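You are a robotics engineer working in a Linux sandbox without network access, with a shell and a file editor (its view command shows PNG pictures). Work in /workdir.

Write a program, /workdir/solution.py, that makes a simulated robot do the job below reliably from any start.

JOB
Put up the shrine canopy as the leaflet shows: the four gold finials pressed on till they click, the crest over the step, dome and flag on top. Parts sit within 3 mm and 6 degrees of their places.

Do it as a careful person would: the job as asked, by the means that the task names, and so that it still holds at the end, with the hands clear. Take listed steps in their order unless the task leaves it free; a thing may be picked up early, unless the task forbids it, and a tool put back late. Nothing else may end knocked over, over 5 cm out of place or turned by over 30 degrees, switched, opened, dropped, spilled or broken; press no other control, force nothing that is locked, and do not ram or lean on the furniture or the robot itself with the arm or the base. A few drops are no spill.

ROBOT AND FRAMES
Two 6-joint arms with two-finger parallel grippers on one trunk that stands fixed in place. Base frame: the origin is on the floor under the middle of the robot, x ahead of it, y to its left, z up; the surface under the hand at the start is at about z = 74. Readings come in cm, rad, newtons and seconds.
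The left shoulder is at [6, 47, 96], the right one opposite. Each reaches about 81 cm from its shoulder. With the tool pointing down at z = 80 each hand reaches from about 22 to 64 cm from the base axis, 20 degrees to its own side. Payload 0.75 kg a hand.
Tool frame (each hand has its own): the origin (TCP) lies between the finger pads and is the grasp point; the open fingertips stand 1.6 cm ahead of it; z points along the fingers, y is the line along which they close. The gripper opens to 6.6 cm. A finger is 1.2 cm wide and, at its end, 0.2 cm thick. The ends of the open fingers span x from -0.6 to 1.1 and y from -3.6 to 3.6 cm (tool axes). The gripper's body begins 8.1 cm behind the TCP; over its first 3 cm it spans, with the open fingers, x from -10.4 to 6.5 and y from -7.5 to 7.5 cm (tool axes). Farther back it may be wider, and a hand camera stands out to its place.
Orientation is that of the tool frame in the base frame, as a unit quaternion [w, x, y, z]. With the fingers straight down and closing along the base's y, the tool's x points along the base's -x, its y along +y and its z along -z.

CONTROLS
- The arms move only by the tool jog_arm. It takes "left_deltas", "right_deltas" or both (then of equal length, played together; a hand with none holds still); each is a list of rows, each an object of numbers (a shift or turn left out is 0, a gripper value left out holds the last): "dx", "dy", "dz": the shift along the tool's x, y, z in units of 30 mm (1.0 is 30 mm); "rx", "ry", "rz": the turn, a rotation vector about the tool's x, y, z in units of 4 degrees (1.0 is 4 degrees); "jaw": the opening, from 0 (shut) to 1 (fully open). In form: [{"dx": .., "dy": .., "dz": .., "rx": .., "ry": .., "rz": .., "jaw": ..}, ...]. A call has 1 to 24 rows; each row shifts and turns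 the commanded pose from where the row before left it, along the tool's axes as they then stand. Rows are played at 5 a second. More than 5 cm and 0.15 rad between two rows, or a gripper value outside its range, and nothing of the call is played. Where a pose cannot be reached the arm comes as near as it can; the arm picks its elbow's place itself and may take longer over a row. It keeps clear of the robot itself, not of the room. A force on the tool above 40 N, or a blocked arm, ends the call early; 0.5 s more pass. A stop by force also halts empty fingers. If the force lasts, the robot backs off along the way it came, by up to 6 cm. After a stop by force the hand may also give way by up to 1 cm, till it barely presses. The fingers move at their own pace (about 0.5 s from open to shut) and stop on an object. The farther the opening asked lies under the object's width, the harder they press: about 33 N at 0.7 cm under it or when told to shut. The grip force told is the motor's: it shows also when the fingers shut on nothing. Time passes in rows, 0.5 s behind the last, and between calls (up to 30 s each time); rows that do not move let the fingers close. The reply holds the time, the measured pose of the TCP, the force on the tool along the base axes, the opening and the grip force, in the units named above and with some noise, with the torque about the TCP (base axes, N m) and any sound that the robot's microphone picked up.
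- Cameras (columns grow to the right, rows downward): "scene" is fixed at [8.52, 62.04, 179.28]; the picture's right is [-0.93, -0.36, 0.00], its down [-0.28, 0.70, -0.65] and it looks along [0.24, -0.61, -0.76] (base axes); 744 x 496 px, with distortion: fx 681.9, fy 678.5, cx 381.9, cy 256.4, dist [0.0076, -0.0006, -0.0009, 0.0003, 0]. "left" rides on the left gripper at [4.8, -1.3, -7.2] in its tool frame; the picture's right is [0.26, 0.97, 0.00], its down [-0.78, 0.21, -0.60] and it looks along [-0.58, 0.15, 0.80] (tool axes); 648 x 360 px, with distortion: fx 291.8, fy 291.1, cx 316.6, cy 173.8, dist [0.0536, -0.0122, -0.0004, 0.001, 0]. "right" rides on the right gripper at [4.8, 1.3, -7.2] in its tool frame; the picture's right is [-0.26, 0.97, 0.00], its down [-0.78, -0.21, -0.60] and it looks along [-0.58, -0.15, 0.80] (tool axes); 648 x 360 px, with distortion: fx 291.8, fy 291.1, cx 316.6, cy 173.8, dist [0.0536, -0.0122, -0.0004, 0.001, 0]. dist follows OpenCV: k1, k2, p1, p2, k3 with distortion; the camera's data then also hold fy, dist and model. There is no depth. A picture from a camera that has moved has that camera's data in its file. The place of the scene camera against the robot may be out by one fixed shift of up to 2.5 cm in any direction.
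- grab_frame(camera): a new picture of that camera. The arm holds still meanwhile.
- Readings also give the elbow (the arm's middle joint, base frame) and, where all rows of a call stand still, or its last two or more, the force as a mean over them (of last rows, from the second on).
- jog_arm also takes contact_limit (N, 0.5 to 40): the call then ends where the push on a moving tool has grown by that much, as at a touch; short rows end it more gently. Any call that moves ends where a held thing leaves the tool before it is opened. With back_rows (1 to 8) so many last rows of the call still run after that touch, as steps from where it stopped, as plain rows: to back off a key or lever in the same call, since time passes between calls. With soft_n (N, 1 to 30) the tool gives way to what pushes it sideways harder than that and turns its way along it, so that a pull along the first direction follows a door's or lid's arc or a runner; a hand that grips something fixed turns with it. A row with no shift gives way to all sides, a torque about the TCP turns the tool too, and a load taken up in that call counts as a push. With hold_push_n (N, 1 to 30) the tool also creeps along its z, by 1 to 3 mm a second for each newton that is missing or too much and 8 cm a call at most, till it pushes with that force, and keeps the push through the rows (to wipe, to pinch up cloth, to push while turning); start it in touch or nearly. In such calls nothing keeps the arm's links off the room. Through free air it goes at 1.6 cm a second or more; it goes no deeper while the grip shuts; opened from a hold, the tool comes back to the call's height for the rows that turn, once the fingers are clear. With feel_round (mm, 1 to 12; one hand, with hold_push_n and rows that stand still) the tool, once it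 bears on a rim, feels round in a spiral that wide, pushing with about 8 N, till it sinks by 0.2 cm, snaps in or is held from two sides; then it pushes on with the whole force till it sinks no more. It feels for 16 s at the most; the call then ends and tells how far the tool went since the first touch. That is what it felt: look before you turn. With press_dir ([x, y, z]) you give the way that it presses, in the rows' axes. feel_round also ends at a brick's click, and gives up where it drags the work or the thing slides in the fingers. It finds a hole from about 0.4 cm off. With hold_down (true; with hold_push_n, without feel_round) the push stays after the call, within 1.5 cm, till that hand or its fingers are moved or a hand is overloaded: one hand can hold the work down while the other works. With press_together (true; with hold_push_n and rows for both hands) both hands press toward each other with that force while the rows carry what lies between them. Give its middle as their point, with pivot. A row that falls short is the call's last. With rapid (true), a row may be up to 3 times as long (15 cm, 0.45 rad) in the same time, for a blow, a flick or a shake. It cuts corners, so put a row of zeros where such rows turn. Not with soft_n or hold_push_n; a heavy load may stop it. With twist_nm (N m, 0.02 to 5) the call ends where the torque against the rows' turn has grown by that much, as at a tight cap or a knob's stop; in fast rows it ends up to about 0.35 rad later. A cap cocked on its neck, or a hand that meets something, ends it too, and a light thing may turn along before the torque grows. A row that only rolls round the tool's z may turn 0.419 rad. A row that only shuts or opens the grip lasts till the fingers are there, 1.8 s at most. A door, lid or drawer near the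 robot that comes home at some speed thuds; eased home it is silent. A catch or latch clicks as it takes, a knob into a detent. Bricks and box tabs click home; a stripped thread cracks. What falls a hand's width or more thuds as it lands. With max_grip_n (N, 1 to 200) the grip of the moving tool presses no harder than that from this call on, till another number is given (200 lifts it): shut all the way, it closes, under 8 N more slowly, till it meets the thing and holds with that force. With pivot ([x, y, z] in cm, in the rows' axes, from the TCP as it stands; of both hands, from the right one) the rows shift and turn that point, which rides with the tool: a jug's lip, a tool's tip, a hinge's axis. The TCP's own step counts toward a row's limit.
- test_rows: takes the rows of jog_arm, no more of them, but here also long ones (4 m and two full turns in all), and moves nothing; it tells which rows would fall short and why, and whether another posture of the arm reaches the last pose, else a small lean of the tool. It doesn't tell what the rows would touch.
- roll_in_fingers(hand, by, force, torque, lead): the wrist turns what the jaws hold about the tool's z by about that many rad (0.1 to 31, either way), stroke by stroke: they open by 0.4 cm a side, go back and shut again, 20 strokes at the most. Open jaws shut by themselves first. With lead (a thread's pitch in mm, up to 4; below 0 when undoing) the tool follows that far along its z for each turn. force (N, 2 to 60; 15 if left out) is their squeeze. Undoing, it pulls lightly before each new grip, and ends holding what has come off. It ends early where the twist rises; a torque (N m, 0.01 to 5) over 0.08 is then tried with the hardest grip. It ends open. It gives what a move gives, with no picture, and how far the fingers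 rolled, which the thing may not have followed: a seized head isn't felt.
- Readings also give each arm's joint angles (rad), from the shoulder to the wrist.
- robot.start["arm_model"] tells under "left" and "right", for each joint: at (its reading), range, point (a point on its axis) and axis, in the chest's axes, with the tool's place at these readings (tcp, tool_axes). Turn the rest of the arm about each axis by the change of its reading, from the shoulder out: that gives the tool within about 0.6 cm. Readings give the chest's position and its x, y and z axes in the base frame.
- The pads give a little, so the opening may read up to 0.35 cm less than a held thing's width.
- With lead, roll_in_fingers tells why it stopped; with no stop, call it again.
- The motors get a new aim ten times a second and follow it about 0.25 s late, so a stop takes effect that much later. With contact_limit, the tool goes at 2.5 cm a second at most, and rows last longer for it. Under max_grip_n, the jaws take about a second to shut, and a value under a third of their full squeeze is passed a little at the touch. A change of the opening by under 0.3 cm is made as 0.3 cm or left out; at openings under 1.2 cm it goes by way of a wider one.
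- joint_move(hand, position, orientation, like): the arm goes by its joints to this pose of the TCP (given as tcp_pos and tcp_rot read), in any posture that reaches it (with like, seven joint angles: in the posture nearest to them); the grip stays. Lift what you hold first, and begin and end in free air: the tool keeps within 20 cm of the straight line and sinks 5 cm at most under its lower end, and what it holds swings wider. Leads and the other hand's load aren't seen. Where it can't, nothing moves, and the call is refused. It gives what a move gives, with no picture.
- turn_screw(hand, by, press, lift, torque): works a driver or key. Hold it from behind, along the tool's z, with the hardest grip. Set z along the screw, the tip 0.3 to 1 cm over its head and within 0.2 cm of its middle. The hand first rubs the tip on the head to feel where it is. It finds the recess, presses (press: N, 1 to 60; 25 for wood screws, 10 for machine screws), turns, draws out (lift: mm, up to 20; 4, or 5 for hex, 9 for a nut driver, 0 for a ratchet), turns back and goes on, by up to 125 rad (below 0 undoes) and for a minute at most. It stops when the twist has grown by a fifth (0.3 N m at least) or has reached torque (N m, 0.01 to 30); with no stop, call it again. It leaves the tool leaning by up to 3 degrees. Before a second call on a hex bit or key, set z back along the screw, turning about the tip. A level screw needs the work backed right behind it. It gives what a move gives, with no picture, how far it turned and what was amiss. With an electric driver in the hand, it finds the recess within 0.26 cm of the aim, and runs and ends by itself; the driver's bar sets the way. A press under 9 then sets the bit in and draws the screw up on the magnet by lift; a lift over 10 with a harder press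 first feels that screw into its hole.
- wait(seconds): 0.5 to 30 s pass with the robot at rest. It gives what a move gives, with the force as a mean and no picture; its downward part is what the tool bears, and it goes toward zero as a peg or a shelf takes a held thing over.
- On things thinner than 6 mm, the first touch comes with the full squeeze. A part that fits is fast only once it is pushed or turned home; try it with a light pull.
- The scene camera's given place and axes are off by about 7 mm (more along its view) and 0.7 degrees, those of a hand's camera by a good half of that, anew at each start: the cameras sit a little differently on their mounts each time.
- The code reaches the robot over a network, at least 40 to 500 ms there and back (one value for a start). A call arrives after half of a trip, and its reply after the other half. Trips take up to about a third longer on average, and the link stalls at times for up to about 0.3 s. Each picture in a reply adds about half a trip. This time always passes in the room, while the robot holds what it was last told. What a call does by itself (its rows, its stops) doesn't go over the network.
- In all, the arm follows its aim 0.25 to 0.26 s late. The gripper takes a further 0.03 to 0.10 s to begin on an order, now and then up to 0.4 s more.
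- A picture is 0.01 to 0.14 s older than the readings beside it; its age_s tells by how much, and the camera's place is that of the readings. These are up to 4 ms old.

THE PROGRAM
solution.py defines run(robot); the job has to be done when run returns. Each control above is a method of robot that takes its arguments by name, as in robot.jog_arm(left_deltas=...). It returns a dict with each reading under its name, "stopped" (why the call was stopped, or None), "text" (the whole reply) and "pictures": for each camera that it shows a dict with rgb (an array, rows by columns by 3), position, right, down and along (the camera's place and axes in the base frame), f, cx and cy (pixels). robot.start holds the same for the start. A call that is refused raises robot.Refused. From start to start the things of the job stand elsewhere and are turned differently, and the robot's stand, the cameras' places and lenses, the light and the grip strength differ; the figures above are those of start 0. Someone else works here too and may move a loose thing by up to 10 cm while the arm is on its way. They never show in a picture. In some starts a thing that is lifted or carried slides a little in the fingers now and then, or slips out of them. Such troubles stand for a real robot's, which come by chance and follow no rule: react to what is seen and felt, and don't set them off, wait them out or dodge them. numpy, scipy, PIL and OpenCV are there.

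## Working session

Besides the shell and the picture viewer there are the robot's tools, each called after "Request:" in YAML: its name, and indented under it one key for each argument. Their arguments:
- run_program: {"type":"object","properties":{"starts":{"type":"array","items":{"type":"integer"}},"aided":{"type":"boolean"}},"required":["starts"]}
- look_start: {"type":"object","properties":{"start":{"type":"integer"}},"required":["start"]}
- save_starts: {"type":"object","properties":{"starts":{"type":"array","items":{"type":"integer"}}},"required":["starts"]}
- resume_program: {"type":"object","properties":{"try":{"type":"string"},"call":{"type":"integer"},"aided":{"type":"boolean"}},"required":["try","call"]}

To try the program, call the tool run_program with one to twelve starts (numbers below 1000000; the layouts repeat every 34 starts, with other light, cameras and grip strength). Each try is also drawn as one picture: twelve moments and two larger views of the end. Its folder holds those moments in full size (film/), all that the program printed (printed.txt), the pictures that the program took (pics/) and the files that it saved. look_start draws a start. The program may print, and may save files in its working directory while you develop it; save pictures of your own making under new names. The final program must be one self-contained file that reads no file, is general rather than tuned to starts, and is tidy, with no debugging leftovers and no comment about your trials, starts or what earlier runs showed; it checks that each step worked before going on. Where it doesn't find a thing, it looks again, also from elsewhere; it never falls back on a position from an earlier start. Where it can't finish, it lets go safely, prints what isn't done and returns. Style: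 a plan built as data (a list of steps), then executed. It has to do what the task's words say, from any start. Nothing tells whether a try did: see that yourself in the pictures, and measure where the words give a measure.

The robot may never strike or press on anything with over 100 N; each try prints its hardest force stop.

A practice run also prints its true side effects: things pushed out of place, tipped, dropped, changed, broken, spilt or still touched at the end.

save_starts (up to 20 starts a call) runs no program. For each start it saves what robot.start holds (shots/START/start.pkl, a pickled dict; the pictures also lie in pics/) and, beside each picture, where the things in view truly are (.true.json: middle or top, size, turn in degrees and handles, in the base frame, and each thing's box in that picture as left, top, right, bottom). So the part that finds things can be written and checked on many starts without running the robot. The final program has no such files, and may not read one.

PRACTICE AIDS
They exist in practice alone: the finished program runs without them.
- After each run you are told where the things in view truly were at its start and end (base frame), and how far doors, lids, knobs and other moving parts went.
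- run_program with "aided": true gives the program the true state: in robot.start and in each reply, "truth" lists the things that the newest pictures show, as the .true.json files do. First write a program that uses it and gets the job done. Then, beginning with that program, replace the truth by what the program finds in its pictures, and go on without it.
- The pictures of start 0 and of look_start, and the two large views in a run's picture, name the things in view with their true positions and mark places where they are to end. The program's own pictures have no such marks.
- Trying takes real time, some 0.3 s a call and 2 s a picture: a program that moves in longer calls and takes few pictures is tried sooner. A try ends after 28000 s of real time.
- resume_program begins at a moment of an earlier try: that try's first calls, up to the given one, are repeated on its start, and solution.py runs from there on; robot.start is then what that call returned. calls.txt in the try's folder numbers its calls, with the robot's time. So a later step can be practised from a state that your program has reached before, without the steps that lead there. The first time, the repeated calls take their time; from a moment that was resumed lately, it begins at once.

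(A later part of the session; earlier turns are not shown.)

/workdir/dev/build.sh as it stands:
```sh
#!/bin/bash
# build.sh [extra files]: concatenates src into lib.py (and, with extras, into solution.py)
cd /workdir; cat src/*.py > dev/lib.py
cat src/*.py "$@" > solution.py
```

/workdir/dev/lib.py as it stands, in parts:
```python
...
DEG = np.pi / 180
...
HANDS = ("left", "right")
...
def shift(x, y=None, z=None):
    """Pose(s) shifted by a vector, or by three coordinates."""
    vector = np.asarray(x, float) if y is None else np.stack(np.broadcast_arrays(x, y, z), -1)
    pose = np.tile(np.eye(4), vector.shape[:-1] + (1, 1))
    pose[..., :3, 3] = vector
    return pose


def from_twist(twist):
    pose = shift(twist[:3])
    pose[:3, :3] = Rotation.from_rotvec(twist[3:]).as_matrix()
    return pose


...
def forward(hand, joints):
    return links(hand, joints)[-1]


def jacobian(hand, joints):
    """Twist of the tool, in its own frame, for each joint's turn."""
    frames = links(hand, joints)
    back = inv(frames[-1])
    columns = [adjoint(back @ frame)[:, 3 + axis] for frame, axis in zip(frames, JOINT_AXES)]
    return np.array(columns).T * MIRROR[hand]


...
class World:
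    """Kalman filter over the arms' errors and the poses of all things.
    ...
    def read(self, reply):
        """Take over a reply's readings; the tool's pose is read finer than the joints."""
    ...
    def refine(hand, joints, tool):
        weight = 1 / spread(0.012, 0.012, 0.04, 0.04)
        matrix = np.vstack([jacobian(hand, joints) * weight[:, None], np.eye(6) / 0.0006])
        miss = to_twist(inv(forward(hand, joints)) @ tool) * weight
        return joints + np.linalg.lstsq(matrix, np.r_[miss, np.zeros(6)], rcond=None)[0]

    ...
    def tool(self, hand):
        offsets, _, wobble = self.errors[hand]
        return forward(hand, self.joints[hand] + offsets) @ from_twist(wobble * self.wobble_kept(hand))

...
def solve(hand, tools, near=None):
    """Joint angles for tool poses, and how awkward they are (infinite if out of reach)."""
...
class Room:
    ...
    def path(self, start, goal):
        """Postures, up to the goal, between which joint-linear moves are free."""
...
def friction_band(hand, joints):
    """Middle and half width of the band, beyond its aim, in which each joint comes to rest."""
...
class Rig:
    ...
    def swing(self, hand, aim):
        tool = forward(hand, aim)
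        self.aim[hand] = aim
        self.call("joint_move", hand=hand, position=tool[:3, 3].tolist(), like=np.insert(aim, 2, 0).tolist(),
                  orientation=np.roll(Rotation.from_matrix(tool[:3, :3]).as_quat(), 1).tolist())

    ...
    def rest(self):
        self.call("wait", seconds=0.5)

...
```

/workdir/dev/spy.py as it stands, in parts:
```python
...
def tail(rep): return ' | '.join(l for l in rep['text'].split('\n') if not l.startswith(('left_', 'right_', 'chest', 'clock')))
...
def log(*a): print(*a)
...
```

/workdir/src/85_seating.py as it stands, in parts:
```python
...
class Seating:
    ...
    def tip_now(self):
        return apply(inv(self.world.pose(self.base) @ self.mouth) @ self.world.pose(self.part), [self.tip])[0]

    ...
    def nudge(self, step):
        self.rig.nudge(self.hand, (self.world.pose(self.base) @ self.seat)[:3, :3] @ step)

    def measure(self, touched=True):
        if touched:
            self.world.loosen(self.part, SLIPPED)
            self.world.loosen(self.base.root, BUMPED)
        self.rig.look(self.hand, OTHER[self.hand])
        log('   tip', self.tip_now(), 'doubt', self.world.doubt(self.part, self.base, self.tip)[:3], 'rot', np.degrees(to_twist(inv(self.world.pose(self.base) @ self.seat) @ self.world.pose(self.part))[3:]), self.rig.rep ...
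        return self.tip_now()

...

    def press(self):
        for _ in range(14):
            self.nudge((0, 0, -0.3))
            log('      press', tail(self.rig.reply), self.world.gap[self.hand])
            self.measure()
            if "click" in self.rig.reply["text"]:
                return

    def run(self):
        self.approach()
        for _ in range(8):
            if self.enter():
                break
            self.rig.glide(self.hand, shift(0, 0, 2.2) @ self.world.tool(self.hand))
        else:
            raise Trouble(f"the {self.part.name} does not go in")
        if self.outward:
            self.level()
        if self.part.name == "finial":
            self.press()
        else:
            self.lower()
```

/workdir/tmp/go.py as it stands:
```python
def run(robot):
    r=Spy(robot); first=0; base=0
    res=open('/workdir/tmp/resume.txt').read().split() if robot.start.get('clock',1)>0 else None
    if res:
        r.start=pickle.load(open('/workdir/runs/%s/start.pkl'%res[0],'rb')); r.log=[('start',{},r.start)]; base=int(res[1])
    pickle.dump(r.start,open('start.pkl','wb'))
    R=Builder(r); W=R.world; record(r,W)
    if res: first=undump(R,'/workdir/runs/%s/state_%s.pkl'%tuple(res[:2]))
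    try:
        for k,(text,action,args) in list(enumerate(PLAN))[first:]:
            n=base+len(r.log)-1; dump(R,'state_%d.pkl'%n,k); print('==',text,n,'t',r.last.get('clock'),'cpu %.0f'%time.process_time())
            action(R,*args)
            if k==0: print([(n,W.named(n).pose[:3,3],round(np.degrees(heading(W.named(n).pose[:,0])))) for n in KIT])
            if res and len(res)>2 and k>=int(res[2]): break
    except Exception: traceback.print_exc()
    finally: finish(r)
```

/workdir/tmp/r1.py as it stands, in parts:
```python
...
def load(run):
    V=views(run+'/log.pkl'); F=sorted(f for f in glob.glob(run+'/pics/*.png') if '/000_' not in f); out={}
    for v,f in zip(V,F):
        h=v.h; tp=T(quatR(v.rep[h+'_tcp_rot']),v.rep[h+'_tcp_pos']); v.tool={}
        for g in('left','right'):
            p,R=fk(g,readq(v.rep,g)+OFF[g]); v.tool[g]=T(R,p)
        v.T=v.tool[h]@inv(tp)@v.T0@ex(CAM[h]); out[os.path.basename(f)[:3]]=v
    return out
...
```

```bash
cd /workdir; python3 - <<'E'
import pickle,glob,re,collections
L=pickle.load(open(glob.glob('runs/022*/log.pkl')[0],'rb'))
print(L[674-201][2]['text']); print(list(L[674-201][2]))
for i in list(range(560,607,3))+[606,607]+list(range(653,699,3)):
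    for j in (i,i+1,i+2):
        n,k,r=L[min(j-201,len(L)-1)]
        if n=='jog_arm' and 'text' in r: print(j,r['left_tcp_pos'],r['left_contact_force'],r['left_finger_gap'],r['left_finger_force'],len(r['text'].split('\n')),[(t['centre'],t['tilt']) for t in r['truth'] if t['name']=='gold finial' and t['centre'][2]>85][:1]); break
print([t for t in L[-3][2]['truth'] if t['name']=='gold finial'][0])
E
```

```text
clock: 699.9
left_tcp_pos: [28.16, -10.37, 93.02]
left_tcp_rot: [0.134, 0.898, -0.314, 0.278]
left_contact_force: [1.9, -9.3, 18.0]
left_moment: [0.36, 0.06, 0.17]
left_finger_gap: 1.92
left_finger_force: 22.6
left_joint angles: [1.297, 0.611, 0.0, 1.229, -0.422, 0.782, -2.297]
left_elbow: [11.99, 25.7, 117.19]
right_tcp_pos: [33.84, -20.46, 101.6]
right_tcp_rot: [-0.188, -0.369, 0.78, 0.469]
right_contact_force: [-1.7, -1.7, 1.8]
right_moment: [-0.06, -0.02, -0.04]
right_finger_gap: 6.59
right_finger_force: 0.0
right_joint angles: [0.347, 0.328, 0.0, 1.62, 0.909, 1.763, -0.632]
right_elbow: [20.41, -41.82, 122.49]
left joints allow a turn about the tool's z of: [0.698, -5.236]
chest position: [-0.01, -0.0, 96.0]
chest axes: [[1.0, 0.0, 0.0002], [0.0, 1.0, -0.0001], [-0.0002, 0.0001, 1.0]]
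['stopped', 'text', 'clock', 'left_tcp_pos', 'left_tcp_rot', 'left_contact_force', 'left_moment', 'left_finger_gap', 'left_finger_force', 'left_joint angles', 'left_elbow', 'right_tcp_pos', 'right_tcp_rot', 'right_contact_force', 'right_moment', 'right_finger_gap', 'right_finger_force', 'right_joint angles', 'right_elbow', "left joints allow a turn about the tool's z of", 'chest position', 'chest axes', 'truth', 'pictures']
561 [40.03, -8.86, 93.39] [8.0, -14.9, 1.2] 1.96 23.2 20 [([40.5, -8.6, 92.4], 3)]
564 [40.1, -8.92, 93.36] [8.3, -12.8, 1.5] 1.96 22.9 20 [([40.5, -8.7, 92.4], 4)]
567 [40.12, -8.93, 93.32] [3.5, -6.7, 2.5] 1.96 23.2 20 [([40.6, -8.7, 92.4], 4)]
570 [40.09, -8.93, 93.06] [5.5, -10.9, 3.1] 1.96 23.0 20 [([40.6, -8.7, 92.1], 4)]
573 [40.07, -8.9, 92.86] [5.7, -12.1, 2.8] 1.96 23.3 20 [([40.5, -8.6, 91.9], 4)]
576 [40.11, -8.94, 92.81] [7.4, -14.3, 5.2] 1.96 22.5 20 [([40.6, -8.7, 91.9], 4)]
579 [40.2, -8.96, 92.79] [8.6, -15.1, 6.4] 1.96 22.9 20 [([40.7, -8.7, 91.8], 5)]
582 [40.23, -8.99, 92.8] [7.0, -12.6, 8.3] 1.96 23.4 20 [([40.7, -8.7, 91.9], 5)]
585 [40.26, -9.03, 92.79] [7.4, -13.7, 8.7] 1.96 22.5 20 [([40.7, -8.8, 91.8], 5)]
588 [40.29, -9.06, 92.8] [6.0, -10.5, 8.8] 1.96 22.6 20 [([40.8, -8.8, 91.8], 5)]
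591 [40.33, -9.11, 92.78] [7.2, -12.8, 10.6] 1.96 23.4 20 [([40.8, -8.9, 91.8], 5)]
594 [40.36, -9.13, 92.78] [5.2, -8.9, 11.3] 1.96 22.9 20 [([40.9, -8.9, 91.8], 5)]
597 [40.4, -9.25, 92.76] [7.3, -12.8, 13.6] 1.96 23.1 20 [([40.9, -9.0, 91.8], 4)]
600 [40.42, -9.28, 92.75] [6.8, -12.3, 13.9] 1.96 23.7 20 [([40.9, -9.0, 91.8], 4)]
603 [40.43, -9.29, 92.74] [6.2, -12.8, 14.8] 1.96 22.7 20 [([41.0, -9.0, 91.8], 3)]
606 [40.54, -9.1, 92.53] [4.9, -7.7, 13.0] 3.55 0.0 22 [([40.6, -9.3, 91.9], 2)]
606 [40.54, -9.1, 92.53] [4.9, -7.7, 13.0] 3.55 0.0 22 [([40.6, -9.3, 91.9], 2)]
607 [38.75, -6.69, 96.52] [9.5, -15.8, -1.0] 3.55 0.0 20 [([40.5, -8.8, 91.9], 0)]
653 [27.92, -9.88, 93.15] [0.1, -3.7, 5.4] 1.92 23.3 20 [([28.8, -9.5, 91.9], 2)]
656 [27.99, -9.94, 93.1] [0.9, -6.0, 7.4] 1.92 22.5 20 [([28.9, -9.6, 91.9], 2)]
659 [28.04, -10.05, 93.07] [1.9, -10.1, 10.9] 1.92 23.1 20 [([29.0, -9.7, 91.8], 3)]
662 [28.07, -10.09, 93.07] [1.5, -8.3, 11.2] 1.92 22.9 20 [([29.0, -9.7, 91.8], 3)]
665 [28.11, -10.16, 93.07] [1.4, -10.6, 13.1] 1.92 23.1 20 [([29.1, -9.8, 91.8], 3)]
668 [28.14, -10.24, 93.03] [1.4, -10.9, 14.3] 1.92 23.2 20 [([29.1, -9.9, 91.8], 3)]
671 [28.14, -10.29, 93.03] [1.4, -6.6, 15.7] 1.92 22.9 20 [([29.1, -9.9, 91.8], 3)]
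674 [28.16, -10.37, 93.02] [1.9, -9.3, 18.0] 1.92 22.6 20 [([29.1, -10.0, 91.8], 2)]
677 [28.09, -10.39, 92.93] [1.1, -8.6, 18.5] 1.92 22.8 20 [([29.1, -10.0, 91.7], 1)]
680 [28.08, -10.43, 92.92] [1.3, -8.0, 18.9] 1.92 22.9 20 [([29.1, -10.1, 91.7], 1)]
683 [28.1, -10.51, 92.91] [1.8, -9.3, 21.5] 1.92 23.3 20 [([29.1, -10.2, 91.7], 1)]
686 [28.08, -10.59, 92.86] [2.4, -10.8, 22.5] 1.92 22.8 20 [([29.1, -10.3, 91.7], 2)]
689 [28.07, -10.6, 92.85] [1.0, -5.4, 21.3] 1.92 22.5 20 [([29.1, -10.3, 91.7], 2)]
692 [28.1, -10.67, 92.85] [0.2, -8.3, 23.8] 1.92 22.8 20 [([29.1, -10.4, 91.7], 2)]
695 [28.13, -10.72, 92.81] [0.2, -6.2, 24.6] 1.92 23.4 20 [([29.1, -10.4, 91.7], 2)]
698 [28.05, -10.63, 92.09] [-1.1, -3.6, 20.9] 3.51 0.1 22 [([29.0, -9.8, 91.7], 1)]
{'name': 'gold finial', 'centre': [29.1, -10.4, 91.7], 'size': [2.1, 2.1, 3.4], 'yaw': 64.0, 'tilt': 2, 'foot_top_z': [90.0, 93.5]}
```

```bash
cd /workdir; ls runs/022*/pics | tail -3; SC=1.6 COLS=2 OMP_NUM_THREADS=1 python3 - <<'E'
import cv2,glob
import numpy as np
fs=sorted(glob.glob('runs/022*/pics/*right.png'))
print(len(fs),fs[-1])
ims=[cv2.rotate(cv2.imread(f),cv2.ROTATE_180) for f in (fs[-22],fs[-13],fs[-8],fs[-1])]
cv2.imwrite('tmp/m1.png',np.vstack([np.hstack(ims[:2]),np.hstack(ims[2:])]))
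E
```

```text
748_left.png
749_right.json
749_right.png
98 runs/022_start18/pics/749_right.png
```

View /workdir/tmp/m1.png

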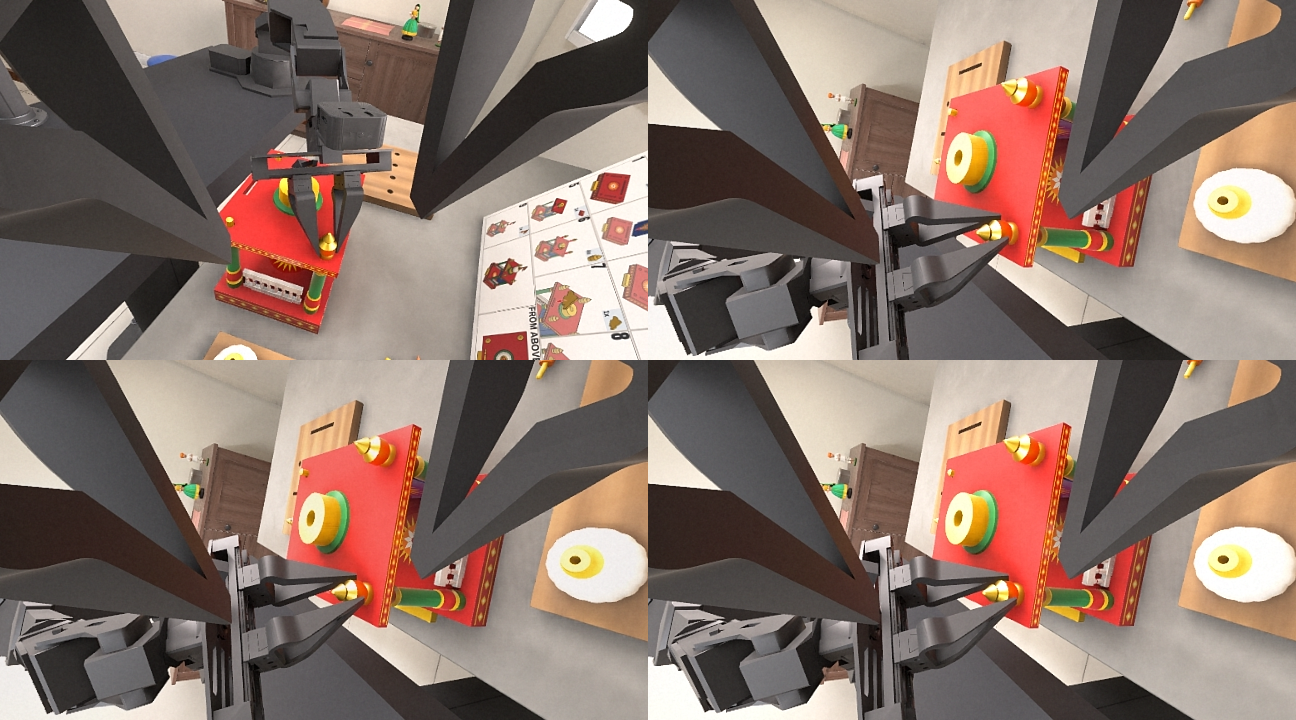

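```bash
cd /workdir; cat > tmp/k.py <<'E'
import pickle,glob,sys
sys.path.insert(0,'dev')
from lib import *
np.set_printoptions(precision=3,suppress=True,linewidth=200)
X=[];Y=[]
for run in ('020','022'):
  L=pickle.load(open(glob.glob('runs/%s*/log.pkl'%run)[0],'rb'))
  aim={}; prev={}
  for n,k,r in L[1:]:
    if 'clock' not in r: continue
    if n=='joint_move': aim[k['hand']]=np.delete(k['like'],2); prev.pop(k['hand'],None); continue
    for h in HANDS:
        if n=='jog_arm' and h+'_deltas' in k and h in aim:
            T=forward(h,aim[h])
            for d in k[h+'_deltas']:
                T=T@from_twist(np.array([d.get(a,0) for a in('dx','dy','dz','rx','ry','rz')])*np.repeat([3.,4*DEG],3))
            aim[h]=solve(h,T,aim[h])[0]
            q=np.delete(r[h+'_joint angles'],2); tool=shift(r[h+'_tcp_pos']); tool[:3,:3]=Rotation.from_quat(np.roll(r[h+'_tcp_rot'],-1)).as_matrix()
            q=World.refine(h,q,tool); J=jacobian(h,q); R=tool[:3,:3]
            tau=J.T@np.r_[R.T@r[h+'_contact_force']/100,R.T@r[h+'_moment']]
            cur=(aim[h]-q,tau)
            if h in prev: X.append(cur[0]-prev[h][0]); Y.append(cur[1]-prev[h][1])
            prev[h]=cur
X=np.array(X);Y=np.array(Y); print(X.shape)
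for j in range(6):
    x,y=X[:,j],Y[:,j]; k=(x@y)/(x@x); print(j,'K',k,'inv',(y@y)/(x@y),'res',np.std(y-k*x),'sd',y.std(),x.std())
E
OMP_NUM_THREADS=1 python3 tmp/k.py
```

```text
(192, 6)
0 K -42.697686672290565 inv -2207.3067068741975 res 0.6016793092745109 sd 0.6076783525392276 0.0019802692456514772
1 K -102.0126583640543 inv -199.32778500146307 res 1.5941192688535717 sd 2.251519564466068 0.015698060584646168
2 K -211.61811639983512 inv -629.0204481567495 res 1.9060061354703948 sd 2.3303180652521216 0.006310750487320719
3 K -1.177630968875571 inv -3887.3181667269323 res 0.24776231771620838 sd 0.2478049718550977 0.0036586354510000146
4 K -16.342527994629936 inv -4304.741738378967 res 1.2803017190046 sd 1.282254678321723 0.004790639490224488
5 K -1.2891216119681843 inv -75.12432232723923 res 0.050352146112146105 sd 0.05079002599602282 0.005135737998774931
```

```bash
cd /workdir; cat > tmp/k.py <<'E'
import pickle,glob,sys
sys.path.insert(0,'dev')
from lib import *
np.set_printoptions(precision=2,suppress=True,linewidth=200)
L=pickle.load(open(glob.glob('runs/022*/log.pkl')[0],'rb'))
aim={}
for i,(n,k,r) in enumerate(L):
    if 'clock' not in r or i==0: continue
    if n=='joint_move': aim[k['hand']]=np.delete(k['like'],2); continue
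    for h in HANDS:
        if n=='jog_arm' and h+'_deltas' in k and h in aim:
            T=forward(h,aim[h])
            for d in k[h+'_deltas']:
                T=T@from_twist(np.array([d.get(a,0) for a in('dx','dy','dz','rx','ry','rz')])*np.repeat([3.,4*DEG],3))
            aim[h]=solve(h,T,aim[h])[0]
            q=np.delete(r[h+'_joint angles'],2); tool=shift(r[h+'_tcp_pos']); tool[:3,:3]=Rotation.from_quat(np.roll(r[h+'_tcp_rot'],-1)).as_matrix()
            q=World.refine(h,q,tool); J=jacobian(h,q); R=tool[:3,:3]
            tau=J.T@np.r_[R.T@r[h+'_contact_force']/100,R.T@r[h+'_moment']]
            unitz=J.T@np.r_[R.T@(0,0,1.)/100,0,0,0]
            mid,half=friction_band(h,q)
            if 570<i+201<606 or i+201>652: print(i+201,(aim[h]-q+mid)*1000,tau,r[h+'_contact_force'],unitz if i%9==0 else '')
E
OMP_NUM_THREADS=1 python3 tmp/k.py
```

```text
573 [-4.56 -1.77 10.49  1.28 -7.38 -1.1 ] [ 0.92 -1.86 -3.67  0.12 -2.1  -0.01] [5.7, -12.1, 2.8] 
576 [-4.12  0.92 11.31  0.28 -4.35 -0.7 ] [ 0.7  -3.5  -5.24  0.07 -2.78  0.02] [7.4, -14.3, 5.2] 
579 [-2.87  4.63 11.44 -0.12 -1.06  0.07] [ 0.33 -4.34 -6.06 -0.02 -3.15  0.01] [8.6, -15.1, 6.4] [ 0.   -0.66 -0.41 -0.01 -0.12  0.  ]
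582 [-2.62  7.4  14.96 -0.87 -3.25  0.86] [ 0.35 -5.53 -6.22  0.02 -2.92  0.05] [7.0, -12.6, 8.3] 
585 [-2.76 11.81 13.79  0.62  0.63  1.74] [ 0.54 -5.79 -6.62  0.04 -3.11  0.02] [7.4, -13.7, 8.7] 
588 [-2.41 14.46 17.83 -0.42 -2.26  1.95] [ 0.19 -5.73 -5.87 -0.   -2.53  0.06] [6.0, -10.5, 8.8] [ 0.   -0.66 -0.42 -0.01 -0.12 -0.  ]
591 [-2.19 18.44 17.66 -0.88  0.55  3.  ] [ 0.31 -7.03 -7.24  0.01 -3.2   0.06] [7.2, -12.8, 10.6] 
594 [-1.95 21.2  21.5  -1.53 -2.76  4.15] [ 0.15 -7.3  -6.52 -0.04 -2.55  0.01] [5.2, -8.9, 11.3] 
597 [-2.04 23.74 22.71 -1.35  2.58  3.74] [ 0.31 -9.04 -8.53 -0.04 -3.6   0.02] [7.3, -12.8, 13.6] [-0.   -0.66 -0.42 -0.01 -0.12  0.  ]
600 [-1.88 28.05 22.83 -2.13  3.18  2.55] [ 0.42 -9.18 -8.48 -0.01 -3.49  0.02] [6.8, -12.3, 13.9] 
603 [-2.08 33.55 19.23 -0.12  8.22 -0.14] [ 0.93 -9.79 -8.92  0.09 -3.65  0.03] [6.2, -12.8, 14.8] 
653 [ 0.07 20.48  7.41 -4.65 -1.74  6.96] [ 0.62 -3.04 -2.6  -0.19 -0.75  0.02] [0.1, -3.7, 5.4] 
656 [ 0.37 22.8   9.85 -2.23 -1.96  8.18] [ 0.68 -4.3  -3.94 -0.33 -1.32  0.01] [0.9, -6.0, 7.4] 
659 [ 0.17 25.65 10.57  1.75  3.49  9.29] [ 1.01 -6.58 -6.33 -0.59 -2.35  0.  ] [1.9, -10.1, 10.9] 
662 [ 0.07 28.59 14.18  2.78  1.35  8.64] [ 0.84 -6.69 -5.99 -0.57 -2.04  0.02] [1.5, -8.3, 11.2] 
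665 [ 0.31 32.2  15.36  4.37  3.28  7.48] [ 1.42 -7.97 -7.31 -0.63 -2.67  0.02] [1.4, -10.6, 13.1] 
668 [ 0.28 35.01 17.6   5.3   4.09  5.92] [ 1.5  -8.74 -7.88 -0.7  -2.85  0.01] [1.4, -10.9, 14.3] 
671 [ 0.37 38.5  20.38  3.52  2.1   7.2 ] [ 0.48 -9.42 -7.38 -0.85 -2.12  0.05] [1.4, -6.6, 15.7] 
674 [-0.31 42.15 20.91  6.95  4.89  4.8 ] [  0.82 -10.94  -8.97  -1.04  -2.82   0.01] [1.9, -9.3, 18.0] 
677 [-1.66 46.91 18.08  9.23  6.58  4.52] [  1.12 -11.22  -8.95  -1.01  -2.73  -0.  ] [1.1, -8.6, 18.5] 
680 [-2.08 50.8  20.03  8.49  4.5   5.15] [  0.87 -11.45  -8.98  -1.06  -2.66  -0.01] [1.3, -8.0, 18.9] 
683 [-2.48 54.6  20.47 11.42  7.07  4.95] [  0.81 -13.15 -10.41  -1.24  -3.14   0.06] [1.8, -9.3, 21.5] 
686 [-3.13 58.37 19.93 13.69 10.01  4.24] [  0.84 -13.82 -11.2   -1.41  -3.49  -0.01] [2.4, -10.8, 22.5] 
689 [-3.16 62.97 21.3  11.21  7.02  7.92] [  0.45 -12.92  -9.39  -1.26  -2.46  -0.02] [1.0, -5.4, 21.3] 
692 [-2.76 66.92 22.59 10.91  8.12 10.38] [  1.54 -14.51 -10.98  -1.22  -3.18  -0.  ] [0.2, -8.3, 23.8] 
695 [-2.78 70.24 23.88 12.65  8.36  8.38] [  1.07 -15.   -10.86  -1.37  -2.92  -0.03] [0.2, -6.2, 24.6] 
698 [-4.2  61.7  17.17 17.7  12.    6.13] [  1.37 -12.93  -8.95  -1.24  -2.4   -0.11] [-1.1, -3.6, 20.9] 
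```

```bash
cd /workdir; python3 - <<'E'
p='src/85_seating.py'; s=open(p).read()
a=s.index('    def press(self):'); b=s.index('    def run(self):')
s=s[:a]+'''    def press(self):
        for _ in range(12):
            self.nudge(self.tip_now() * (-1, -1, 0) - (0, 0, 0.6))
            log('      press', self.rig.reply['text'].count('\\n'), tail(self.rig.reply)[52:], self.tip_now(), self.rig.reply[self.hand + '_contact_force'], [(t['centre'], t['tilt']) for t in self.rig.reply['truth'] if t['name'] == 'gold finial' and t['centre'][2] > 85][-1:])
            if self.rig.reply[self.hand + '_contact_force'][2] > 26:
                break
        self.rig.rest()
        log(tail(self.rig.reply))
        for _ in range(10):
            self.nudge(self.tip_now() * (-1, -1, 0) + (0, 0, 0.6))
            self.measure()
            if self.rig.reply[self.hand + '_contact_force'][2] < 4:
                break

'''+s[b:]
open(p,'w').write(s)
E
dev/build.sh dev/spy.py tmp/go.py; echo "022_start18 525" > tmp/resume.txt
```

```text
(no output)
```

Request:
resume_program:
  try: "022_start18"
  call: 525
  aided: true

```text
start 18: the program ran to its end; ended at 1000 s after 347 calls; force stops 0; side effects: makhar roof on the floor; makhar pillar is still touched; makhar flag is still touched; picture: runs/023_start18/film.png
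truly, at the start (base frame, cm): canopy plinth middle [43.3, 2.9, 75.4], turned -87.0 degrees; pillar middle [45.9, 40.9, 82.4], turned -87.0 degrees; pillar middle [46.3, 35.3, 82.4], turned -87.0 degrees; pillar middle [46.6, 29.7, 82.4], turned -87.0 degrees; pillar middle [46.9, 24.1, 82.4], turned -87.0 degrees; back screen middle [53.4, 32.9, 80.7], turned -87.0 degrees; side railing middle [38.6, 38.0, 77.2], turned -87.0 degrees; side railing middle [39.3, 26.1, 77.2], turned -87.0 degrees; canopy roof middle [50.1, -27.0, 77.7], turned -87.0 degrees; dome middle [33.7, -11.9, 77.1], turned -87.0 degrees; saffron flag middle [56.1, -9.7, 74.4], turned 81.0 degrees; crest middle [35.9, -34.3, 77.6], turned -87.0 degrees; gold finial middle [31.5, 40.0, 77.7], turned -87.0 degrees; gold finial middle [31.8, 34.4, 77.7], turned -87.0 degrees; gold finial middle [32.1, 28.9, 77.7], turned -87.0 degrees; gold finial middle [32.4, 23.3, 77.7], turned -87.0 degrees
truly, at the end (base frame, cm): canopy plinth middle [33.0, -1.9, 75.4], turned -86.0 degrees; pillar middle [28.7, -0.9, 77.9], turned -174.0 degrees; pillar middle [36.6, -5.9, 77.9], turned -129.0 degrees; back screen middle [39.8, -1.4, 81.5], turned -86.0 degrees; side railing middle [34.3, -9.3, 78.0], turned 3.0 degrees; side railing middle [33.5, 5.5, 78.0], turned -176.0 degrees; dome middle [35.5, 0.0, 79.6], turned -77.0 degrees; saffron flag middle [30.3, 2.2, 102.9], turned -119.0 degrees; crest middle [27.4, -2.8, 79.4], turned -87.0 degrees; gold finial middle [39.3, 6.0, 78.5], turned -116.0 degrees; pillar board middle [42.4, 32.3, 75.3], turned -87.0 degrees; roof board middle [45.0, -27.3, 75.0], turned -88.0 degrees
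 4)]

   tip [-0.38 -0.05 -7.03] doubt [0.04 0.05 0.1 ] rot [ 0.36 -0.78 -0.98] [-5.7, 10.4, -1.1] (0, 0) (2, 129)
   seated [ 0.  0.  0.  0.  0. -0.] (0, 32)
== crest 753 t 838.5 cpu 33
crest right 9 0.0 [0.  0.  2.3]
   tip [-0.02  0.01  2.11] doubt [0.06 0.05 0.14] rot [-0.67  8.1  -0.18] [0.2, 0.0, 2.5] (7, 26) (11, 121)
   tip [-0.17  0.18  1.42] doubt [0.05 0.04 0.07] rot [ 0.06  9.4  -0.28] [2.0, 3.0, 5.7] (11, 32) (13, 121)
      steer [-0.45 -0.15  0.81]
      steer [-0.49 -0.11  0.3 ]
      steer [-0.3  -0.11  0.1 ]
   tip [-0.2   0.23 -0.32] doubt [0.05 0.04 0.08] rot [-0.15  8.8  -0.02] [0.5, 2.5, 4.2] (11, 27) (7, 107)
   tip [ 0.17  0.14 -0.77] doubt [0.05 0.04 0.07] rot [-0.47  7.78  0.07] [2.6, 5.0, 4.1] (7, 22) (4, 92)
   tip [ 0.48  0.15 -0.73] doubt [0.07 0.04 0.11] rot [ 0.28 -0.36 -0.23] [-7.3, -15.3, -2.7] (5, 21) (2, 56)
   tip [ 0.41  0.14 -0.97] doubt [0.07 0.04 0.12] rot [-0.45 -0.79  0.24] [-2.9, -5.2, 1.5] (5, 20) (1, 51)
   seated [0. 0. 0. 0. 0. 0.] (4, 43)
== dome 801 t 900.4 cpu 46
dome right 16 15.0 [-0.23 -0.23  5.96]
   tip [0.14 0.   2.26] doubt [0.05 0.05 0.04] rot [ 0.19 -0.39 -0.23] [-5.9, -9.9, -3.2] (46, 53) (0, 75)
   tip [-0.03 -0.06  1.08] doubt [0.05 0.05 0.04] rot [-0.15  0.04 -0.17] [2.3, 2.5, 5.4] (50, 59) (5, 76)
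      steer [-0.07  0.09  0.7 ]
      steer [-0.06  0.09  0.5 ]
      steer [-0.05  0.07  0.31]
   tip [ 0.06 -0.15 -0.55] doubt [0.08 0.08 0.04] rot [-0.25 -0.05  0.07] [1.4, 3.2, 4.8] (41, 46) (0, 71)
   tip [ 0.16 -0.12 -1.21] doubt [0.1  0.1  0.04] rot [-0.19 -0.12  0.3 ] [1.1, 2.7, 5.9] (32, 39) (0, 66)
   seated [0. 0. 0. 0. 0. 0.] (4, 33)
== flag 843 t 954.6 cpu 56
flag right 224 120.0 [0.   1.   0.08]
Traceback (most recent call last):
  File "solution.py", line 1938, in run
    action(R,*args)
    ~~~~~~^^^^^^^^^
  File "solution.py", line 1807, in fit
    self.bring(parts, Place(self.world.named(base), seat, SYMMETRY[name])).done = True
    ~~~~~~~~~~^^^^^^^^^^^^^^^^^^^^^^^^^^^^^^^^^^^^^^^^^^^^^^^^^^^^^^^^^^^^
  File "solution.py", line 1793, in bring
    self.hand_over(hand, part, with_hand_over(part.name, self.seating_costs(part, place)))
    ~~~~~~~~~~~~~~^^^^^^^^^^^^^^^^^^^^^^^^^^^^^^^^^^^^^^^^^^^^^^^^^^^^^^^^^^^^^^^^^^^^^^^^
  File "solution.py", line 1604, in hand_over
    self.reach_for(taker, part, grasp, width)
    ~~~~~~~~~~~~~~^^^^^^^^^^^^^^^^^^^^^^^^^^^
  File "solution.py", line 1531, in reach_for
    raise Astray(part)
<run_path>.Astray: the flag is not where it was
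cpu 62 s
```

```bash
cd /workdir; cut -c1-190 runs/023*/printed.txt | head -90
```

```text
== back right finial 525 t 568.5 cpu 1
finial left 173 30.0 [ 0.3  -0.17  1.96]
   tip [0.08 0.01 2.32] doubt [0.04 0.04 0.05] rot [-0.79 -0.85 -0.34] [-5.3, 8.9, 0.0] (7, 15) (2, 113)
   tip [-0.09 -0.03  1.05] doubt [0.06 0.04 0.05] rot [-0.14  1.31  0.25] [9.9, -17.0, 0.4] (7, 14) (4, 106)
      steer [ 0.03 -0.01  0.63]
   tip [-0.06 -0.07 -0.1 ] doubt [0.1  0.08 0.09] rot [0.02 1.26 0.48] [10.3, -17.7, 2.2] (6, 13) (2, 88)
   tip [ 0.01 -0.07 -0.34] doubt [0.08 0.07 0.11] rot [-0.23  0.63  0.55] [10.0, -16.0, 1.4] (9, 14) (2, 90)
      press 19 42, -2.793] [-0.01  0.06 -0.44] [8.7, -13.4, 1.4] [([40.4, -8.8, 92.1], 2)]
      press 19 42, -2.793] [ 0.09  0.04 -1.02] [9.1, -13.5, 2.3] [([40.3, -8.7, 91.5], 2)]
      press 19 42, -2.793] [ 0.03  0.1  -1.25] [7.0, -11.4, 2.1] [([40.4, -8.8, 91.3], 2)]
      press 19 42, -2.793] [ 0.06  0.1  -1.58] [6.3, -10.3, 2.5] [([40.3, -8.8, 91.0], 3)]
      press 19 42, -2.793] [ 0.02 -0.1  -2.11] [5.3, -9.4, 2.3] [([40.5, -8.6, 90.4], 3)]
      press 19 42, -2.793] [-0.1  -0.07 -2.26] [4.2, -7.2, 3.1] [([40.6, -8.7, 90.3], 3)]
      press 19 42, -2.793] [ 0.05 -0.13 -2.8 ] [4.9, -7.3, 3.9] [([40.5, -8.6, 89.8], 3)]
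      press 19 42, -2.793] [-0.07 -0.05 -2.94] [-2.8, 3.8, 2.8] [([40.5, -8.7, 89.6], 3)]
      press 19 42, -2.793] [-0.14  0.14 -3.27] [2.2, -2.8, 5.3] [([40.5, -8.8, 89.3], 4)]
      press 19 42, -2.793] [ 0.03  0.07 -3.97] [2.6, -3.9, 4.6] [([40.4, -8.7, 88.6], 4)]
      press 19 42, -2.793] [ 0.01  0.1  -4.45] [1.7, -1.8, 4.7] [([40.4, -8.7, 88.1], 4)]
      press 19 42, -2.793] [ 0.05  0.07 -5.25] [-0.2, -1.0, 4.7] [([40.3, -8.7, 87.3], 4)]

   tip [ 0.03 -0.22 -5.42] doubt [0.15 0.11 0.16] rot [0.69 1.93 0.55] [-2.2, 2.7, 0.4] (0, 0) (2, 44)
   seated [0. 0. 0. 0. 0. 0.] (0, 26)
== front right finial 581 t 634.1 cpu 8
finial left 293 30.0 [0.09 0.34 1.96]
   tip [ 0.08 -0.04  2.28] doubt [0.07 0.09 0.05] rot [-1.16  1.45 -0.17] [-4.9, 9.6, -0.4] (8, 24) (8, 100)
   tip [0.12 0.02 1.07] doubt [0.06 0.07 0.05] rot [-0.55  0.91  0.11] [1.4, 0.4, 3.9] (9, 20) (6, 89)
      steer [-0.13  0.05  0.64]
      steer [-0.13  0.02  0.4 ]
      steer [-0.13  0.03  0.03]
   tip [ 0.02 -0.06 -0.18] doubt [0.06 0.08 0.06] rot [-0.33  1.47 -0.24] [-1.9, 4.3, 2.3] (13, 21) (3, 81)
   tip [ 0.11 -0.11 -0.47] doubt [0.05 0.06 0.05] rot [-0.44  1.42 -0.28] [2.3, -3.9, 4.3] (15, 21) (3, 82)
      press 19 11, -0.698] [-0.06  0.16 -1.37] [2.3, -3.8, 3.7] [([28.7, -9.6, 91.4], 2)]
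      press 19 11, -0.698] [-0.02  0.02 -1.78] [-0.6, 2.3, 3.7] [([28.8, -9.7, 91.0], 2)]
      press 19 11, -0.698] [ 0.03 -0.12 -2.29] [1.7, -2.4, 4.4] [([28.8, -9.8, 90.5], 2)]
      press 19 11, -0.698] [-0.07  0.03 -2.93] [2.3, -4.4, 3.6] [([28.7, -9.7, 89.8], 2)]
      press 19 11, -0.698] [-0.    0.01 -3.39] [1.6, -3.4, 5.5] [([28.8, -9.7, 89.4], 2)]
      press 19 11, -0.698] [ 0.01  0.02 -3.99] [0.5, -2.5, 4.1] [([28.8, -9.7, 88.8], 2)]
      press 19 11, -0.698] [-0.02  0.08 -4.71] [0.2, 0.3, 3.5] [([28.8, -9.6, 88.1], 2)]
      press 19 36, -0.698] [-0.05  0.14 -5.6 ] [-3.1, 8.4, 2.8] [([28.8, -9.6, 87.2], 2)]
      press 19 36, -0.698] [-0.01  0.03 -6.19] [-4.5, 9.6, 1.4] [([28.8, -9.7, 86.6], 2)]
      press 19 36, -0.698] [ 0.01 -0.09 -6.63] [-2.2, 4.2, 2.7] [([28.8, -9.8, 86.2], 2)]
      press 19 36, -0.698] [ 0.06 -0.15 -6.88] [1.5, -3.8, 4.4] [([28.9, -9.8, 85.9], 2)]
      press 19 36, -0.698] [-0.   -0.01 -7.54] [2.4, -3.7, 3.3] [([28.8, -9.7, 85.2], 2)]

   tip [ 0.1   0.16 -7.6 ] doubt [0.08 0.08 0.11] rot [-0.41  1.88 -0.51] [-5.0, 7.8, -0.4] (5, 7) (2, 37)
   seated [0. 0. 0. 0. 0. 0.] (0, 34)
== back left finial 637 t 700.7 cpu 16
finial left 68 0.0 [0.   0.   2.05]
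   tip [-0.12  0.03  2.36] doubt [0.04 0.06 0.05] rot [-0.16  0.82 -0.35] [-6.8, 10.4, -2.3] (11, 11) (2, 118)
   tip [ 0.07 -0.05  1.04] doubt [0.04 0.05 0.05] rot [-0.12  0.32 -0.23] [10.3, -12.7, 3.1] (5, 7) (0, 113)
      steer [-0.04 -0.03  0.59]
   tip [-0.05  0.02 -0.01] doubt [0.05 0.06 0.06] rot [ 1.   -0.18  0.01] [8.1, -10.5, 2.8] (5, 9) (0, 105)
   tip [-0.04 -0.01 -0.41] doubt [0.05 0.06 0.07] rot [ 1.17 -0.04  0.1 ] [7.0, -8.3, 2.9] (3, 6) (0, 107)
      press 19 67, -2.967] [ 0.11  0.09 -0.59] [5.9, -6.4, 4.5] [([39.4, 5.8, 92.1], 2)]
      press 19 67, -2.967] [ 0.1   0.05 -1.17] [5.6, -5.6, 4.7] [([39.4, 5.9, 91.6], 2)]
      press 19 67, -2.967] [ 0.03 -0.11 -1.87] [6.0, -7.2, 3.1] [([39.3, 6.0, 90.8], 2)]
      press 19 67, -2.967] [ 0.05 -0.07 -2.17] [3.2, -5.3, 3.9] [([39.3, 6.0, 90.5], 2)]
      press 19 67, -2.967] [ 0.01  0.22 -2.4 ] [1.4, -1.7, 5.5] [([39.6, 5.9, 90.3], 3)]
      press 19 67, -2.967] [-0.1  -0.06 -3.28] [3.1, -3.6, 4.7] [([39.4, 6.1, 89.4], 2)]
      press 19 67, -2.967] [-0.03  0.08 -3.57] [1.8, -3.0, 5.8] [([39.5, 6.0, 89.1], 3)]
      press 19 67, -2.967] [-0.04 -0.06 -4.21] [3.7, -2.8, 5.0] [([39.3, 6.1, 88.5], 3)]
      press 19 67, -2.967] [ 0.04 -0.04 -4.75] [3.0, -1.9, 4.9] [([39.3, 6.0, 88.0], 3)]
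      press 19 67, -2.967] [ 0.05 -0.01 -5.56] [0.8, -1.7, 4.0] [([39.4, 6.0, 87.1], 2)]
      press 19 67, -2.967] [ 0.01  0.06 -5.91] [1.4, -2.1, 5.7] [([39.4, 6.0, 86.8], 3)]
      press 19 67, -2.967] [-0.06 -0.11 -6.63] [1.1, 0.4, 4.1] [([39.3, 6.1, 86.1], 2)]

   tip [-0.23 -0.24 -6.76] doubt [0.04 0.07 0.11] rot [ 1.08 -0.12 -0.11] [-7.5, 11.0, -0.7] (0, 0) (2, 90)
   seated [0. 0. 0. 0. 0. 0.] (0, 9)
== front left finial 691 t 765.7 cpu 23
finial left 51 0.0 [0.   0.   2.05]
   tip [-0.03  0.06  2.32] doubt [0.05 0.04 0.05] rot [0.19 0.09 0.1 ] [-3.5, 8.2, -0.6] (15, 17) (2, 146)
   tip [-0.25 -0.2   0.87] doubt [0.16 0.12 0.1 ] rot [-3.31  3.13  0.28] [1.3, -2.2, 4.4] (16, 18) (1, 145)
      steer [-0.15 -0.37  0.12]
      steer [ 0.01 -0.03  0.1 ]
   tip [0.35 0.41 0.04] doubt [0.04 0.04 0.05] rot [-1.23  0.68  0.66] [1.1, -1.7, 5.7] (9, 15) (3, 144)
   tip [-0.1   0.04  1.25] doubt [0.04 0.04 0.05] rot [-0.04 -0.13 -0.38] [8.4, -14.8, 1.1] (16, 20) (0, 150)
      steer [ 0.05 -0.03  0.85]
   tip [-0.01 -0.01  0.02] doubt [0.05 0.04 0.05] rot [ 0.51 -0.76 -0.81] [4.1, -7.7, 2.7] (8, 15) (2, 147)
   tip [ 0.02  0.03 -0.18] doubt [0.05 0.04 0.05] rot [ 1.05 -1.43 -0.83] [3.3, -6.5, 3.3] (9, 15) (4, 145)
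      press 19 42, -2.793] [ 0.11  0.01 -0.53] [2.4, -5.3, 4.1] [([27.5, 5.2, 92.1], 3)]
      press 19 42, -2.793] [ 0.06 -0.03 -0.96] [1.6, -4.1, 3.3] [([27.5, 5.2, 91.7], 4)]
      press 19 42, -2.793] [ 0.04 -0.04 -1.41] [1.6, -2.5, 4.8] [([27.5, 5.2, 91.3], 4)]
      press 19 42, -2.793] [ 0.02 -0.05 -2.03] [0.4, -2.9, 4.4] [([27.5, 5.3, 90.7], 4)]
      press 19 42, -2.793] [-0.04 -0.02 -2.45] [0.6, -2.5, 4.3] [([27.5, 5.3, 90.2], 4)]
      press 19 42, -2.793] [-0.04  0.07 -3.11] [0.7, -2.3, 4.5] [([27.6, 5.3, 89.6], 4)]
      press 19 42, -2.793] [-0.02  0.08 -3.76] [0.6, -2.4, 5.3] [([27.6, 5.3, 89.0], 4)]
      press 19 42, -2.793] [-0.07  0.03 -4.38] [1.4, -2.6, 5.0] [([27.6, 5.4, 88.3], 4)]
      press 19 42, -2.793] [-0.02  0.07 -4.89] [0.6, -2.8, 4.3] [([27.6, 5.3, 87.8], 4)]
      press 19 42, -2.793] [ 0.12  0.01 -5.5 ] [2.6, -2.0, 4.9] [([27.5, 5.2, 87.2], 4)]
      press 19 42, -2.793] [-0.   -0.09 -6.19] [1.9, -2.1, 4.9] [([27.4, 5.4, 86.5], 4)]
```

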